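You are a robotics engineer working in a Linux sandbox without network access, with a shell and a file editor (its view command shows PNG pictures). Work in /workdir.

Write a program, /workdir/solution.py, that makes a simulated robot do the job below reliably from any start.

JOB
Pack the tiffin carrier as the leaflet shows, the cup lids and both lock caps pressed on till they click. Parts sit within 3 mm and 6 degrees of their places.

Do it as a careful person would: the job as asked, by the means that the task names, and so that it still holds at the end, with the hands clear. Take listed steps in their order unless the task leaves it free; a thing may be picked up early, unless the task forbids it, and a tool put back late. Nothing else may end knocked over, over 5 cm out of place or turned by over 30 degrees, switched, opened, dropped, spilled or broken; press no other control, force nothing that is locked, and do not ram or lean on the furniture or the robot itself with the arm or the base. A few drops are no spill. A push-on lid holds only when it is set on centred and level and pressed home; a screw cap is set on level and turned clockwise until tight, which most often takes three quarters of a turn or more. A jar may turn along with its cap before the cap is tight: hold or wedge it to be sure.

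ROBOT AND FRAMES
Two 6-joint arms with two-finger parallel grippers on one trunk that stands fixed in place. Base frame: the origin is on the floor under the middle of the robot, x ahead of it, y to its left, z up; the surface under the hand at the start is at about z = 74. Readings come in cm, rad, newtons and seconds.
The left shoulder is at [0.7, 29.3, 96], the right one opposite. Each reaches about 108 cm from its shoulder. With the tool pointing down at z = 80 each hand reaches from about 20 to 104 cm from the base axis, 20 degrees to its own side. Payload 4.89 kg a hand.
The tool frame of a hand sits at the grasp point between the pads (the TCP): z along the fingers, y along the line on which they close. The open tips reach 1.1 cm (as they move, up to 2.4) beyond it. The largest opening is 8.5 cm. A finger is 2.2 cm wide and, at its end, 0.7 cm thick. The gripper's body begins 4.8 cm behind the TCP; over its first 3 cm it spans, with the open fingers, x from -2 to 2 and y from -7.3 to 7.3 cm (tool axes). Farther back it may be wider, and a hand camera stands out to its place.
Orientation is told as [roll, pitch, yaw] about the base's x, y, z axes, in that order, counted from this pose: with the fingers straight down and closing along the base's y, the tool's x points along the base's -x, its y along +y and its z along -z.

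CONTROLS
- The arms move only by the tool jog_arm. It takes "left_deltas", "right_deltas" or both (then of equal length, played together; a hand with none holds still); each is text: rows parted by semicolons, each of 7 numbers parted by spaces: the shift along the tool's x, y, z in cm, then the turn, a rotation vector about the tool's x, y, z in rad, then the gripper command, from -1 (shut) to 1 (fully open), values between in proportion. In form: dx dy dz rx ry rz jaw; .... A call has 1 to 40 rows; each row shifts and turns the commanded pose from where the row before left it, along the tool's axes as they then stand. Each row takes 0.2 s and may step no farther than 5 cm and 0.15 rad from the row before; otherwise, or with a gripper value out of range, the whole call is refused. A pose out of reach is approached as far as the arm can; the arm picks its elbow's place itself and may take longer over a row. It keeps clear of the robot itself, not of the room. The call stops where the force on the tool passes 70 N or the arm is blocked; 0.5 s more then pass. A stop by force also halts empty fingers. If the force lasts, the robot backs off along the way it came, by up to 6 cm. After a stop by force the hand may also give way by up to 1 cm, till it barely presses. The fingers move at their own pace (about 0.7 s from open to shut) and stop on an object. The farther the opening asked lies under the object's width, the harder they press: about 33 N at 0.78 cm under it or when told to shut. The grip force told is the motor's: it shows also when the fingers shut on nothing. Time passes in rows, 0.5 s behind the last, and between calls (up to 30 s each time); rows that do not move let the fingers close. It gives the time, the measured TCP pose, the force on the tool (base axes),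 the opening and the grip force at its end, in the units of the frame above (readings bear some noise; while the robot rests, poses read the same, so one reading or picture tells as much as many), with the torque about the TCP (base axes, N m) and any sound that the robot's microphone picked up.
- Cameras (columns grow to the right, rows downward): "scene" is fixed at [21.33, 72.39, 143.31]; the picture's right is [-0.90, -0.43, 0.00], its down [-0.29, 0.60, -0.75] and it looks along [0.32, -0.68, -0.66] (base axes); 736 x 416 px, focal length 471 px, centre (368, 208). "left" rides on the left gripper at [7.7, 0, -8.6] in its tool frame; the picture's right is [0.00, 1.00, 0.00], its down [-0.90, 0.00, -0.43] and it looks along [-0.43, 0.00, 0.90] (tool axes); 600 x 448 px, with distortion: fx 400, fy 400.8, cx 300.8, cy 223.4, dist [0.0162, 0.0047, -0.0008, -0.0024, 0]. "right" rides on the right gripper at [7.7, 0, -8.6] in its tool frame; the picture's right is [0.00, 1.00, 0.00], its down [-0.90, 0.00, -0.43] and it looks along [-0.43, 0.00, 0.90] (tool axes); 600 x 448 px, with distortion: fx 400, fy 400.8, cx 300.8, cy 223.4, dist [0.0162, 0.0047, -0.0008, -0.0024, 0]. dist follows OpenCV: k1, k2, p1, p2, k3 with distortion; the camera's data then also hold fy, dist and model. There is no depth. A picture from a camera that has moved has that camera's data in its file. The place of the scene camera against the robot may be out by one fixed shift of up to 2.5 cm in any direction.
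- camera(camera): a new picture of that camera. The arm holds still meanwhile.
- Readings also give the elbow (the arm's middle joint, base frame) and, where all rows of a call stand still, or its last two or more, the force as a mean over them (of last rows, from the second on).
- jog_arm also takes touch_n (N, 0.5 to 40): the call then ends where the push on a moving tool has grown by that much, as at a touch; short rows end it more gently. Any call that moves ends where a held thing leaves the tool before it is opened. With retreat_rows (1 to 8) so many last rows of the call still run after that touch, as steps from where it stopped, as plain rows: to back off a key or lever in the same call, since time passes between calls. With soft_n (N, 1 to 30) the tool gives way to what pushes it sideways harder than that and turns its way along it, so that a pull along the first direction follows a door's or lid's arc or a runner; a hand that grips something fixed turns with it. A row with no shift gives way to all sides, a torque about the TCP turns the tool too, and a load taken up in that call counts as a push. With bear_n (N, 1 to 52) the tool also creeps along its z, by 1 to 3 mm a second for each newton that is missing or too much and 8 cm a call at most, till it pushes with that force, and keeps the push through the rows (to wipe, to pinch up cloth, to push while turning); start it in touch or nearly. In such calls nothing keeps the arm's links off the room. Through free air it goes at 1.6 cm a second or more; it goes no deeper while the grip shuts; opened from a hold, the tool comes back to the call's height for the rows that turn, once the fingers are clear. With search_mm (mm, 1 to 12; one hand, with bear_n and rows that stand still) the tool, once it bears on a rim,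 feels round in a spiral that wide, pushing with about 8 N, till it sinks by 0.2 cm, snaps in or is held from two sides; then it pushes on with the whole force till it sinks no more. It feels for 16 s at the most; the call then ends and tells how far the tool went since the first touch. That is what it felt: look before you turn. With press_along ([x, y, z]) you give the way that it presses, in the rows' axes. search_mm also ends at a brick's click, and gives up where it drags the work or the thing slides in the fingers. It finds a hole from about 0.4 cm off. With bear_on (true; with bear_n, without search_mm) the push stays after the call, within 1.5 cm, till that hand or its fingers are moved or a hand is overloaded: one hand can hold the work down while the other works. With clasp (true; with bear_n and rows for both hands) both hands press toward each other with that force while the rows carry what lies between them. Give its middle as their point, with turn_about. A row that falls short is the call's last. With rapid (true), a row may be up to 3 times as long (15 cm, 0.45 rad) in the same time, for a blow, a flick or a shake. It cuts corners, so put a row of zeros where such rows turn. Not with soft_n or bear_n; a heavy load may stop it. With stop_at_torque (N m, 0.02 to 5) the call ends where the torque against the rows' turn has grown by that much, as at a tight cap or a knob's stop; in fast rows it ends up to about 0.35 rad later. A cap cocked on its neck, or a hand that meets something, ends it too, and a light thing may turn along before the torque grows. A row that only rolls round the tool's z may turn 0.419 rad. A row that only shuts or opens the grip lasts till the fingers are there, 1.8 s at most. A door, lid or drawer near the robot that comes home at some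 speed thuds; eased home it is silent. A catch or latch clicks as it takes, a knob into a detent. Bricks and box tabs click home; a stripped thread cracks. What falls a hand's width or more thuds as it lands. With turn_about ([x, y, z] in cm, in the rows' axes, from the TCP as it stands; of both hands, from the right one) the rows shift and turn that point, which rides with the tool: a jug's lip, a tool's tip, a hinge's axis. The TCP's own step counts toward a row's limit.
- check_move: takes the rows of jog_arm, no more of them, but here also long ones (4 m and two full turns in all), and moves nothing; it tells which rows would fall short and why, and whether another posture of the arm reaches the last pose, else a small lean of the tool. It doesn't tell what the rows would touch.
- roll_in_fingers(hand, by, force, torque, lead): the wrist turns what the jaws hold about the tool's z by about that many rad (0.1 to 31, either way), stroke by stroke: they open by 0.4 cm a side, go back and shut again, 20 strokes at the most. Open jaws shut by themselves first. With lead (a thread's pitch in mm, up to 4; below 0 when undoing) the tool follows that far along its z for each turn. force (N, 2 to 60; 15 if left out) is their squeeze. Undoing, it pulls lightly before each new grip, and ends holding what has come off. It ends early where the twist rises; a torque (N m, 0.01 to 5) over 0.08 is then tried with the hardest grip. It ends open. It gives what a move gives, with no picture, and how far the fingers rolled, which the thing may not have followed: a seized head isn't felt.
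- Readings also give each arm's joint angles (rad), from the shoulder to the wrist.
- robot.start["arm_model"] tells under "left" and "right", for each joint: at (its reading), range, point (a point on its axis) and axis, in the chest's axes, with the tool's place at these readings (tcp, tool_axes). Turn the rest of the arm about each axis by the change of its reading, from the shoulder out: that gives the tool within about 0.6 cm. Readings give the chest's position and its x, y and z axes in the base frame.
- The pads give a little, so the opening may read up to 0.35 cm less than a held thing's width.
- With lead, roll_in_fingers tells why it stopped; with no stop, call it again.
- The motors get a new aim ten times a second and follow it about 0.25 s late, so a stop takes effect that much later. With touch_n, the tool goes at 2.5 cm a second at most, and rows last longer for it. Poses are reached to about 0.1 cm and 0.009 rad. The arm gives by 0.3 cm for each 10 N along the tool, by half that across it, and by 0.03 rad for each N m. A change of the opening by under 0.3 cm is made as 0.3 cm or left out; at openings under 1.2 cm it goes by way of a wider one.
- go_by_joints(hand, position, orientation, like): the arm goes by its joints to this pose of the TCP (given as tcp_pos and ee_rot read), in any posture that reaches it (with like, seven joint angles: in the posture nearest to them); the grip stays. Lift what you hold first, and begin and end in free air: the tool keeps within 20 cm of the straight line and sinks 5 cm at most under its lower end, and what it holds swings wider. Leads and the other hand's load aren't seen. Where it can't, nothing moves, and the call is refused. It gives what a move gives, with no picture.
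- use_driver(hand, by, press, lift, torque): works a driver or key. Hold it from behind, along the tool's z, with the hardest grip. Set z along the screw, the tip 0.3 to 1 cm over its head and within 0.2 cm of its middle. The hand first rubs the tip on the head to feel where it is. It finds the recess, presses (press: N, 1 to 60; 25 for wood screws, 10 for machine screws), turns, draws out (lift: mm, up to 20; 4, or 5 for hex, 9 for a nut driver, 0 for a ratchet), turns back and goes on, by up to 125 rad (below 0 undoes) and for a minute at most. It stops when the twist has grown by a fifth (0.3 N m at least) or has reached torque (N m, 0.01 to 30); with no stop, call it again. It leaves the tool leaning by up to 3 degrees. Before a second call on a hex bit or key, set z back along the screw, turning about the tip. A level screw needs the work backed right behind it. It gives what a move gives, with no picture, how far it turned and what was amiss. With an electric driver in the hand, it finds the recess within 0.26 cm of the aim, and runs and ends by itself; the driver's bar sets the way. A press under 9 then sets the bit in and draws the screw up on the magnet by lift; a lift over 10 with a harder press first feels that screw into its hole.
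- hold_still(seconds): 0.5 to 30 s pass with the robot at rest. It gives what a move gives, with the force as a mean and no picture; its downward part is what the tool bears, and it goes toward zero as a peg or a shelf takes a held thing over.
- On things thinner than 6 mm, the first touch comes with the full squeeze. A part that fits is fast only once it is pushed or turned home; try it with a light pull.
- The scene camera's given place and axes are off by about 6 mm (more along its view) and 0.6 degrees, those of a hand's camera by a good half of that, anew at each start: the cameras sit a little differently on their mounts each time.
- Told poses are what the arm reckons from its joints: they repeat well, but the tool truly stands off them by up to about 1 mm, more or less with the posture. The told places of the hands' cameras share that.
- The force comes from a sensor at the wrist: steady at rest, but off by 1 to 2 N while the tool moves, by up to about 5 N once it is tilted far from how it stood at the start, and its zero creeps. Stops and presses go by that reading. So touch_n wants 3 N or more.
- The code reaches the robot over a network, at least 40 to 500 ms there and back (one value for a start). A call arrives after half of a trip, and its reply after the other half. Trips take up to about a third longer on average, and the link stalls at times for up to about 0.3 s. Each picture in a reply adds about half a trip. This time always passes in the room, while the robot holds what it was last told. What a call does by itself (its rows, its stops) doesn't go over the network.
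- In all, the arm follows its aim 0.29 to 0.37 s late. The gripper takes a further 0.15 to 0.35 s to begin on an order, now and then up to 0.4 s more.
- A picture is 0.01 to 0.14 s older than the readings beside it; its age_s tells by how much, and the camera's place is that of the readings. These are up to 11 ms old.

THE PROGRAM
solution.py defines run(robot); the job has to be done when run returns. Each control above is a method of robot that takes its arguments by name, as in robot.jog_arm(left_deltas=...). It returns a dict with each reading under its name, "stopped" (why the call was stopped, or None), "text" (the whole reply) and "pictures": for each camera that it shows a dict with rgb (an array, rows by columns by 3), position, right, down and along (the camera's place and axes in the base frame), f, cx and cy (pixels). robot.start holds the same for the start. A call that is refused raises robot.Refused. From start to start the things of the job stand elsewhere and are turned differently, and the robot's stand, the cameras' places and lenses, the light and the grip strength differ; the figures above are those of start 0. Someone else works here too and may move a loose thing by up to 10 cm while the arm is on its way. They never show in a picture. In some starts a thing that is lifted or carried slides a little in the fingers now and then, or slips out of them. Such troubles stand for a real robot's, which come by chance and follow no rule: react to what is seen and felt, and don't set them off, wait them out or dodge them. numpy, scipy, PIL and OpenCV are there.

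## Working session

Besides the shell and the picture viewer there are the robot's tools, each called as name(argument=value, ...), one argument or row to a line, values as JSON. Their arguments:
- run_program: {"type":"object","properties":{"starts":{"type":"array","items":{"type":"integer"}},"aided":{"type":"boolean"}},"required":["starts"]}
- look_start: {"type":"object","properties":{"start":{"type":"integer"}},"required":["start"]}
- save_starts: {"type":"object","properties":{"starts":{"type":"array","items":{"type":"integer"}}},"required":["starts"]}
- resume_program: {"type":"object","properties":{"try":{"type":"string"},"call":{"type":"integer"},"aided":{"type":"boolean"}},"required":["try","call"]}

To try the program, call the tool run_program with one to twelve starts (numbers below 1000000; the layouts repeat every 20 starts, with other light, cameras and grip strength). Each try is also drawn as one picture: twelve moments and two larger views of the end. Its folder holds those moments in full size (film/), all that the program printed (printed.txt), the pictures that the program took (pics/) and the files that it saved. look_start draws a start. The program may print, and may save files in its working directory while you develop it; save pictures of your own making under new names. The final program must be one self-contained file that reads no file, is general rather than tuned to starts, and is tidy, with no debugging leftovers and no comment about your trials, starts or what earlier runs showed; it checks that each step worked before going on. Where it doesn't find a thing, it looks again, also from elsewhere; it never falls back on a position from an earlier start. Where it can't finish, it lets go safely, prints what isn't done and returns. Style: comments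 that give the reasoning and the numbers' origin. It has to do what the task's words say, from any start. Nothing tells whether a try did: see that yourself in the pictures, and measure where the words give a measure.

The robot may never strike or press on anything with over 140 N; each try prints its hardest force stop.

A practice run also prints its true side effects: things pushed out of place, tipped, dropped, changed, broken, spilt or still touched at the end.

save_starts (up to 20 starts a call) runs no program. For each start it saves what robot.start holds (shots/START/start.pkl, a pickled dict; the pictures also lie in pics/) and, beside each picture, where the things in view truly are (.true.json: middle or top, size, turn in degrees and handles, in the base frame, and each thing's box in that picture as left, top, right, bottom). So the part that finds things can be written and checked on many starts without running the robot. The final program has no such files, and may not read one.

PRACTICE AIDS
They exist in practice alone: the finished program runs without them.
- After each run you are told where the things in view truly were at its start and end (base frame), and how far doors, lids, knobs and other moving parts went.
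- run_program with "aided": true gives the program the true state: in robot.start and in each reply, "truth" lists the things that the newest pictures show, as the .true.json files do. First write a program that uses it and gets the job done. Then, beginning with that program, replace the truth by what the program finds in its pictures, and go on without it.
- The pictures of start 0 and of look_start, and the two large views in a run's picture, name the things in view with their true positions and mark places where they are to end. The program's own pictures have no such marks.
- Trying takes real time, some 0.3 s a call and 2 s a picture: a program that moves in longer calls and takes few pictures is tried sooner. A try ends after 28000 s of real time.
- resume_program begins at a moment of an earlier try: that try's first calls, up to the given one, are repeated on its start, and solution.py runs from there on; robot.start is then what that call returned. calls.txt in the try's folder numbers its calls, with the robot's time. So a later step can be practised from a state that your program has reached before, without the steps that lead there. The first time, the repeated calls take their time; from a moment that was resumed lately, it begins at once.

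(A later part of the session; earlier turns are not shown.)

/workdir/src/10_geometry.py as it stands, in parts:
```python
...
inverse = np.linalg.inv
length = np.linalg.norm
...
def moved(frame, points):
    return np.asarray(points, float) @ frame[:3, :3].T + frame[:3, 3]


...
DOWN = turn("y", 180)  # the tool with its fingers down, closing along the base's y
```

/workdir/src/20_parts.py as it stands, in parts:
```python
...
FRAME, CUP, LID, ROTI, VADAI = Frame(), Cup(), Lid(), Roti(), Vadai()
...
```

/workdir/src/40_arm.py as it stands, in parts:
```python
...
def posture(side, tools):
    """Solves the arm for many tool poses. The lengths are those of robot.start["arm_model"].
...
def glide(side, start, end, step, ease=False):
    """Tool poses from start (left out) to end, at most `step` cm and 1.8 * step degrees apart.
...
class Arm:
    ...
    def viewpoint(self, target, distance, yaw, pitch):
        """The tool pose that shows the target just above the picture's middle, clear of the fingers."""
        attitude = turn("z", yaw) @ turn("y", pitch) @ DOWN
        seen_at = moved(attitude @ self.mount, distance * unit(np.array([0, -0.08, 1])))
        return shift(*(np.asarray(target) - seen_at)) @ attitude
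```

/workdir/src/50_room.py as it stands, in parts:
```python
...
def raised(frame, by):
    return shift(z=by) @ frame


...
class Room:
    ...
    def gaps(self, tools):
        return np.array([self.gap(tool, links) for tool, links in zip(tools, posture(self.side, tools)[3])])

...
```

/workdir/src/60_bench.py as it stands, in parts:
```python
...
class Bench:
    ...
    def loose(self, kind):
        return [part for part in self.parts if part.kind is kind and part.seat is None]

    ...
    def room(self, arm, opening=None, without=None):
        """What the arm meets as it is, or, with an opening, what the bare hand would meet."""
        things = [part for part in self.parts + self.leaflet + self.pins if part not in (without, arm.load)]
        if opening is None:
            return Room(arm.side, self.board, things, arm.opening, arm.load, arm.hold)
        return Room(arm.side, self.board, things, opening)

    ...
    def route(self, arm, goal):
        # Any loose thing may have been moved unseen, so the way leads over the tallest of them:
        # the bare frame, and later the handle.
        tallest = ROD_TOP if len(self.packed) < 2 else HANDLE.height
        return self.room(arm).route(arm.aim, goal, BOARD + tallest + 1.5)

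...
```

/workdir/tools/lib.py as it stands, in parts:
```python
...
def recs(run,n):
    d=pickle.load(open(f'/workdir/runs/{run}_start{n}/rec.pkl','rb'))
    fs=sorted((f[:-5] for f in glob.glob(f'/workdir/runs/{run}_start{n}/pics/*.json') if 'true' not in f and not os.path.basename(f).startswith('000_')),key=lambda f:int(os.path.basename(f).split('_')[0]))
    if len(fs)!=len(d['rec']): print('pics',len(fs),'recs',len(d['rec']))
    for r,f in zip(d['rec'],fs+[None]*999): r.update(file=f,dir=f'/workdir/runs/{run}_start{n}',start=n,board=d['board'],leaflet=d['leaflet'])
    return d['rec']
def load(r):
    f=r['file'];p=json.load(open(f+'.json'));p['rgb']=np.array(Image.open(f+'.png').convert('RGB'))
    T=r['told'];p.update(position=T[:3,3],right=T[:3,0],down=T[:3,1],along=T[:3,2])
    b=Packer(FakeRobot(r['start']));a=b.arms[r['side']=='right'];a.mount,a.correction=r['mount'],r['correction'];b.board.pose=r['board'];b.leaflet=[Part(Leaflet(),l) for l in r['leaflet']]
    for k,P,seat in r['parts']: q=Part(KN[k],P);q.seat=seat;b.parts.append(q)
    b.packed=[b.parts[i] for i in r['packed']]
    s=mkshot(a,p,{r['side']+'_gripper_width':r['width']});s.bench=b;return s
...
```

View /workdir/out/m1.png

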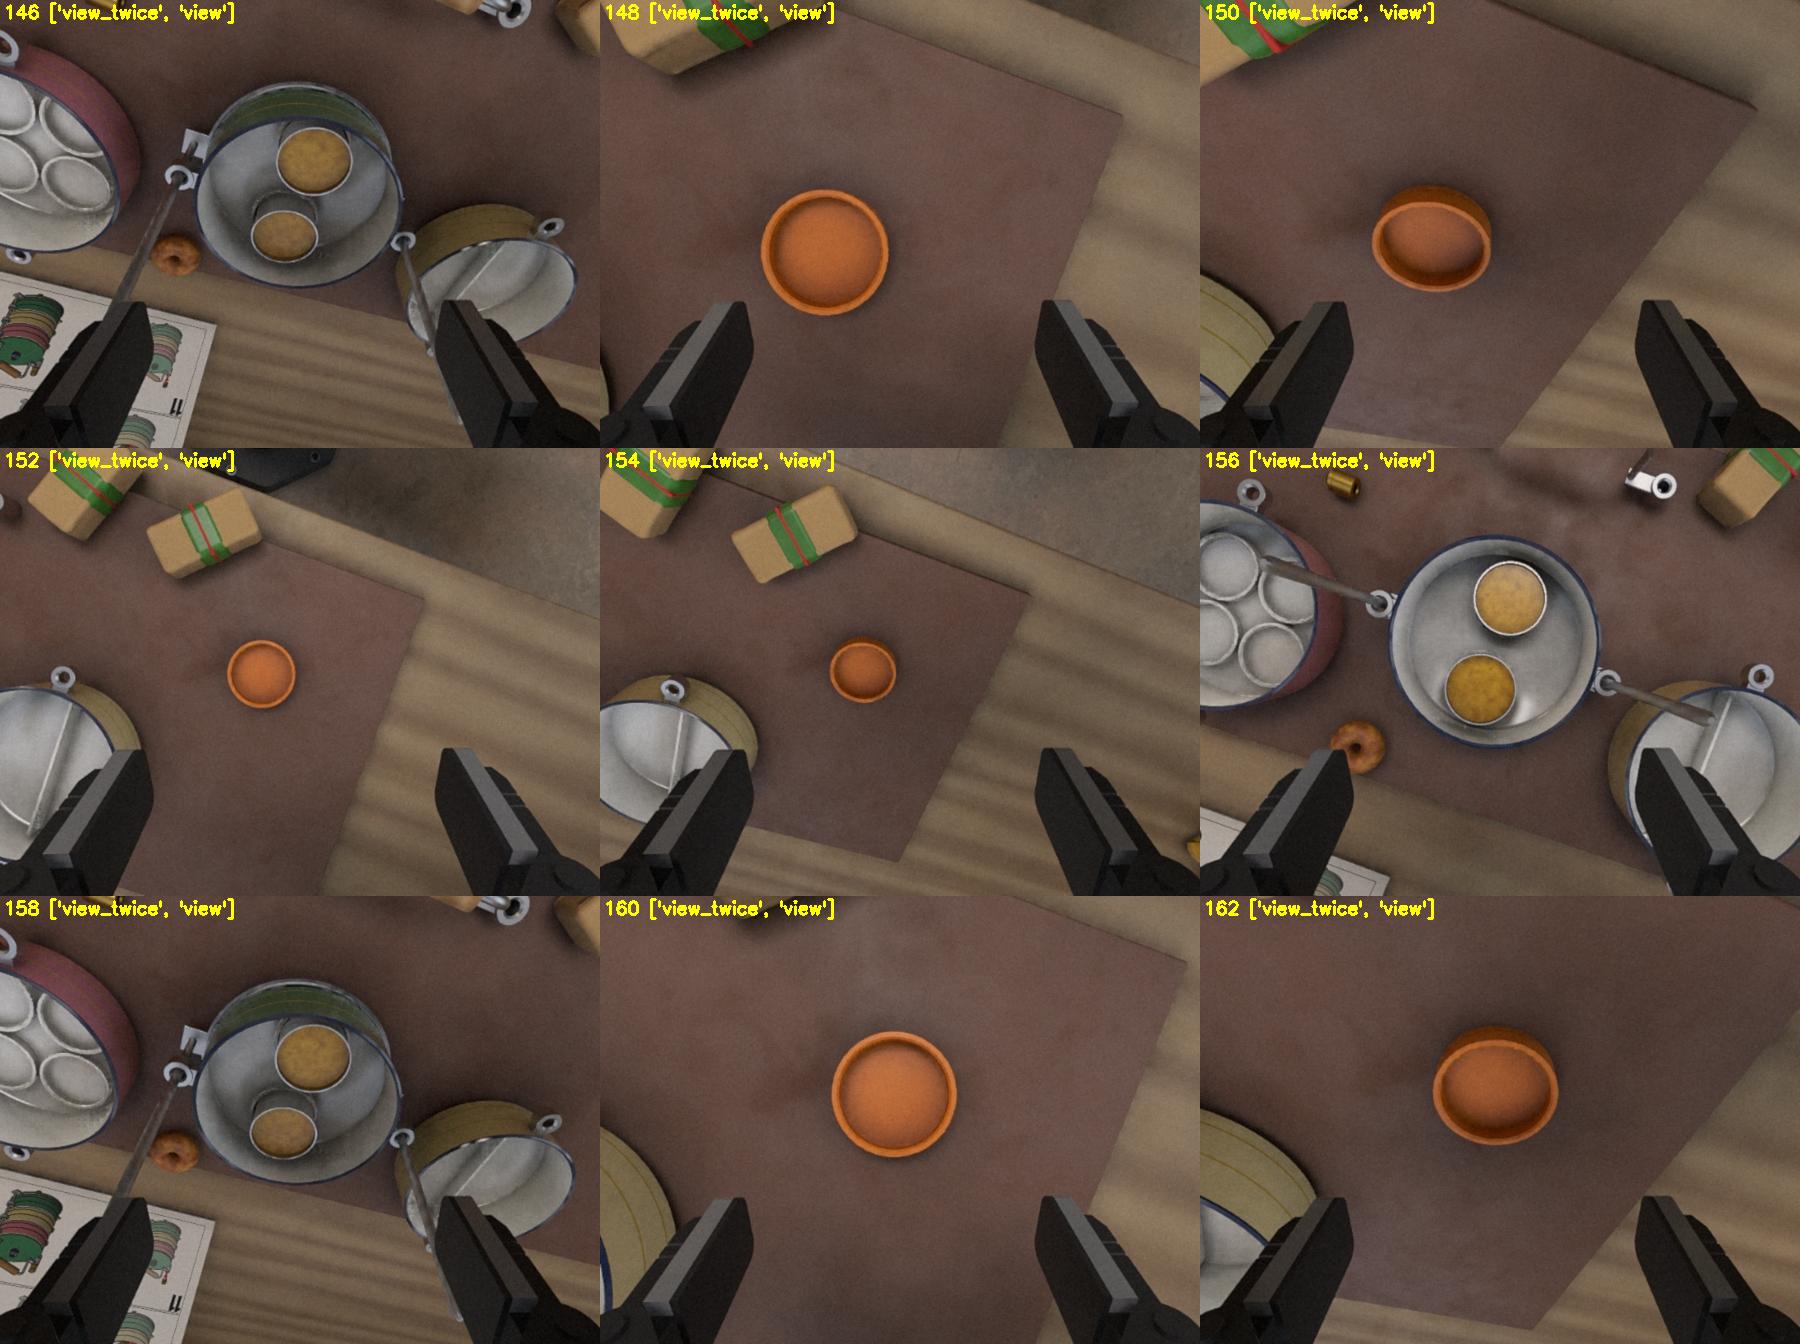

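```bash
cd /workdir && cat > /tmp/d.py <<'E'
exec(open('/workdir/tools/lib.py').read())
R=recs('019',8)
for r in R:
    if 'view' in r['where'] and r['n']<210:
        s=load(r);B=s.bench;arm=s.arm;arm.opening=8.53;room=B.room(arm);g=room.gaps(s.tool[None])[0]
        e=Rotation.from_matrix((s.tool@inverse(DOWN))[:3,:3]).as_euler('ZYX',degrees=True)
        if g<1.6 or r['n']>195: print(r['n'],r['side'],'gap %.2f'%g,s.tool[:3,3],e,posture(arm.side,s.tool[None])[:2])
r=[r for r in R if r['n']==199][0];s=load(r);B=s.bench;room=B.room(s.arm)
loc=moved(inverse(s.tool),room.points);loc[:,1]=abs(loc[:,1])
d=np.maximum(room.boxes.T[0::2,:,None]-loc.T[:,None],loc.T[:,None]-room.boxes.T[1::2,:,None]).max(0)
i,j=np.unravel_index(d.argmin(),d.shape);print(d.min(),room.boxes[i],room.points[j],loc[j])
E
python /tmp/d.py
```

```text
199 left gap 0.03 [77.32 -7.49 86.4 ] [60.36  8.45 -1.18] (array([76.37]), array([-1.46]))
202 left gap 1.51 [75.16 -9.73 86.9 ] [179.75  -1.78   1.86] (array([76.98]), array([2.67]))
204 left gap 3.00 [ 72.1   -9.51 103.53] [179.78  20.8    0.11] (array([71.76]), array([2.62]))
206 left gap 3.00 [ 77.2   -4.9  103.44] [-100.14    0.03    0.38] (array([80.51]), array([1.32]))
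0.0346408454307241 [ -6.3  -2.6  -2.2   2.2 -13.4  -8.4] [79.76 -1.36 93.87] [-5.36  0.74 -8.37]
```

```bash
cd /workdir && cat > /tmp/d.py <<'E'
exec(open('/workdir/tools/lib.py').read())
tot=0
for n in (0,3,4,5,8,9,11,16):
  for r in recs('019',n):
    if r['where'][-1]=='view':
        T=r['told']@inverse(r['mount']);tot+=1
        e=Rotation.from_matrix((T@inverse(DOWN))[:3,:3]).as_euler('ZYX',degrees=True)
        d=np.array([(e[0]+10)%20-10,min((e[1]-p for p in (-36,-24,-12,0,11,21)),key=abs),e[2]])
        if length(d)>1.0: print(n,r['n'],r['side'],T[:3,3],d,np.ravel(posture(r['side'],T[None])[:3]))
print(tot)
E
python /tmp/d.py | head -50; cat runs/019_start8/pics/$(ls runs/019_start8/pics | grep json | grep -v true | sed -n 60p)
```

```text
3 571 right [ 80.31 -12.51 111.13] [-0.04  1.81 -0.1 ] [80.06  0.21  0.21]
3 593 right [ 80.41 -12.59 111.18] [0.21 1.99 0.04] [80.2   0.2   0.21]
3 615 right [ 80.28 -12.39 111.17] [0.16 1.86 0.17] [80.07  0.21  0.21]
3 637 right [ 80.09 -12.38 110.98] [ 0.03  1.34 -0.09] [79.64  0.21  0.21]
3 659 right [ 80.26 -12.39 111.22] [0.16 1.94 0.06] [80.13  0.21  0.21]
3 681 right [ 80.15 -12.42 111.1 ] [-0.01  1.67 -0.2 ] [79.9   0.21  0.21]
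3 703 right [ 80.13 -12.5  111.1 ] [0.2  1.62 0.04] [79.79  0.2   0.21]
3 725 right [ 80.3  -13.26 111.13] [0.03 1.79 0.33] [79.83 -0.15  0.2 ]
4 609 right [ 75.25  -6.32 111.06] [ 0.18  1.37 -0.18] [78.03  0.3   0.3 ]
4 631 right [ 75.3   -7.08 111.26] [0.36 1.3  0.11] [77.86 -0.06  0.29]
4 653 right [ 75.15  -6.96 111.07] [0.16 1.2  0.23] [77.65 -0.06  0.29]
4 675 right [ 75.18  -6.95 111.09] [-0.01  1.26 -0.06] [77.71 -0.05  0.3 ]
8 199 left [77.32 -7.49 86.4 ] [ 0.36 -2.55 -1.18] [76.37 -1.46 -0.41]
8 202 left [75.16 -9.73 86.9 ] [-0.25 -1.78  1.86] [76.98  2.67 -0.47]
766
{"position": [55.46, -7.52, 120.5], "right": [-0.764, 0.6451, 0.0071], "down": [0.629, 0.7425, 0.2306], "along": [0.1434, 0.1807, -0.973], "f": 400.0, "cx": 300.8, "cy": 223.4, "fy": 400.8, "dist": [0.0162, 0.0047, -0.0008, -0.0024, 0], "model": "radial", "age_s": 0.021}
```

```bash
cd /workdir && cat > /tmp/d.py <<'E'
exec(open('/workdir/tools/lib.py').read())
for n in (0,3,4,5,9,16):
  for r in recs('019',n):
    if r['where'][-1] in('press','g') and 'press' in r['where'][-2:]:
        T=r['told']@inverse(r['mount'])
        e=Rotation.from_matrix((T@inverse(DOWN))[:3,:3]).as_euler('ZYX',degrees=True)
        print(n,r['n'],r['side'],T[:3,3],e,np.ravel(posture(r['side'],T[None])[:3]))
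E
python /tmp/d.py | head -50
```

```text
0 160 left [72.66 -9.39 82.76] [-30.05  -0.05   0.11] [73.9   0.03 -0.5 ]
0 195 left [66.23 -9.28 82.86] [-30.03  -0.05   0.16] [68.84 -0.01 -0.54]
0 556 right [ 69.22 -17.33  97.12] [14.95  0.47  0.11] [62.15 -0.09  0.17]
0 594 right [69.6  -1.83 97.11] [15.2  -0.02  0.33] [68.8   0.12  0.38]
3 184 right [83.56 -9.25 83.47] [29.69 -0.03 -0.09] [74.02 -0.28  0.24]
3 219 right [ 82.42 -15.84  82.98] [15.26  0.   -0.02] [70.55 -0.1   0.16]
3 567 right [ 89.92 -13.91  97.17] [ -0.   -13.79   0.21] [75.57  0.18  0.18]
3 589 right [ 89.92 -13.91  97.15] [ -0.13 -13.98   0.11] [75.51  0.18  0.18]
3 611 right [ 89.85 -13.83  97.18] [ -0.32 -13.9    0.11] [75.52  0.18  0.18]
3 633 right [ 89.88 -13.89  97.16] [ -0.05 -13.57   0.16] [75.65  0.18  0.18]
3 655 right [ 89.87 -13.89  97.18] [ -0.24 -13.71   0.19] [75.58  0.18  0.18]
3 677 right [ 89.87 -13.86  97.17] [ -0.14 -13.61   0.17] [75.63  0.18  0.18]
3 699 right [ 89.88 -13.82  97.18] [ -0.16 -13.65  -0.02] [75.67  0.18  0.18]
3 721 right [ 89.88 -13.92  97.13] [ 14.9  -13.93  -0.35] [75.21 -0.09  0.17]
4 181 left [78.11 -2.66 83.34] [-29.78  -0.23   0.05] [74.55  0.12 -0.4 ]
4 218 right [76.9  -9.24 83.01] [15.25 -0.26 -0.15] [67.77 -0.    0.26]
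4 605 right [84.57 -7.47 97.12] [  0.14 -13.39   0.18] [73.33  0.26  0.27]
4 627 right [84.64 -7.64 97.06] [ 14.6  -13.39  -0.27] [72.94  0.    0.26]
4 649 right [84.59 -7.53 97.07] [ 14.89 -13.39  -0.49] [72.95 -0.    0.26]
4 671 right [84.55 -7.52 97.05] [ 14.92 -13.56  -0.14] [72.82 -0.    0.26]
4 690 right [84.65 -7.42 97.08] [  0.05 -12.07   0.07] [73.97  0.27  0.27]
4 726 right [69.92 -4.85 97.46] [14.9   0.19  0.06] [67.83  0.08  0.34]
5 162 left [73.32  3.69 82.82] [-15.13   0.1   -0.21] [67.22 -0.08 -0.34]
5 199 left [66.61  3.56 82.91] [-15.36  -0.03  -0.34] [61.46 -0.11 -0.38]
5 566 right [70.11 -4.41 98.27] [15.05 -0.08  0.65] [68.32  0.08  0.35]
5 604 right [69.72 11.26 97.55] [15.22  0.24 -0.26] [76.58  0.27  0.54]
9 178 left [75.63 10.03 82.87] [ 0.21 -0.19  0.01] [66.29 -0.26 -0.25]
9 213 left [75.73 16.56 83.04] [-15.31   0.06  -0.04] [64.02  0.1  -0.17]
9 597 right [67.93 13.36 97.91] [14.76 -0.17 -0.34] [76.57  0.31  0.57]
9 645 left [83.44 13.31 97.23] [-15.39  -0.19  -0.2 ] [75.78  0.08 -0.19]
16 161 left [88.57  5.21 83.08] [-15.11 -12.16  -0.  ] [75.02 -0.01 -0.27]
16 198 left [81.39  5.4  82.94] [-15.05  -0.04  -0.17] [73.54 -0.03 -0.29]
16 585 right [84.09 -2.51 97.27] [ 14.97 -12.01  -0.11] [75.28  0.06  0.32]
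```

```bash
cd /workdir && cat > /tmp/d.py <<'E'
exec(open('/workdir/tools/lib.py').read())
R=recs('019',8)
r=[r for r in R if r['n']==199][0];s=load(r);B=s.bench;arm=s.arm;arm.opening=8.53;room=B.room(arm)
lid=[p for p in B.loose(LID)][0];print(lid.middle,s.tool[:3,3])
for extra in (0,4,9):
    T=arm.viewpoint(lid.middle,19+extra,60,11);print(extra,T[:3,3],room.gaps(T[None]))
    loc=moved(inverse(T),room.points);loc[:,1]=abs(loc[:,1])
    d=np.maximum(room.boxes.T[0::2,:,None]-loc.T[:,None],loc.T[:,None]-room.boxes.T[1::2,:,None]).max(0)
    i,j=np.unravel_index(d.argmin(),d.shape);print(d.min(),room.boxes[i],room.points[j],loc[j])
p=[r for r in R if r['n']==192][0];T0=p['told']@inverse(p['mount']);T0=raised(T0,9.6)
T=arm.viewpoint(lid.middle,19,60,11);arm.aim=T0
rt=B.route(arm,T);print(T0[:3,3],[w[:3,3] for w in rt])
for a,b in zip([T0]+rt,rt): print(room.gaps(glide('left',a,b,1.5)))
E
python /tmp/d.py
```

```text
[76.34 -9.56 79.27] [77.32 -7.49 86.4 ]
0 [77.7  -7.2  88.12] [0.59]
0.5905625075159344 [ -4.3   4.3  -4.6   4.6 -18.4  -7.4] [79.76 -1.36 93.87] [-4.88  1.14 -6.81]
4 [77.35 -7.8  92.06] [3.]
3.3370007395124976 [ -2.4   2.4  -7.7   7.7 -11.4  -4.4] [79.33 -1.79 93.87] [-5.74  1.29 -2.96]
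9 [76.92 -8.55 96.98] [3.]
4.219110262396947 [-1.1   1.1   4.26  4.92  0.42  1.07] [ 79.83 -17.36  93.07] [5.32 6.92 5.02]
[76.44 -9.42 96.38] [array([72.84, -7.68, 96.38]), array([77.7 , -7.2 , 96.38]), array([77.7 , -7.2 , 88.12])]
[3. 3. 3.]
[3. 3. 3. 3. 3. 3. 3. 3. 3. 3. 3. 3. 3. 3. 3. 3. 3. 3. 3. 3. 3. 3. 3.]
[3.   3.   2.7  2.43 1.94 0.59]
```

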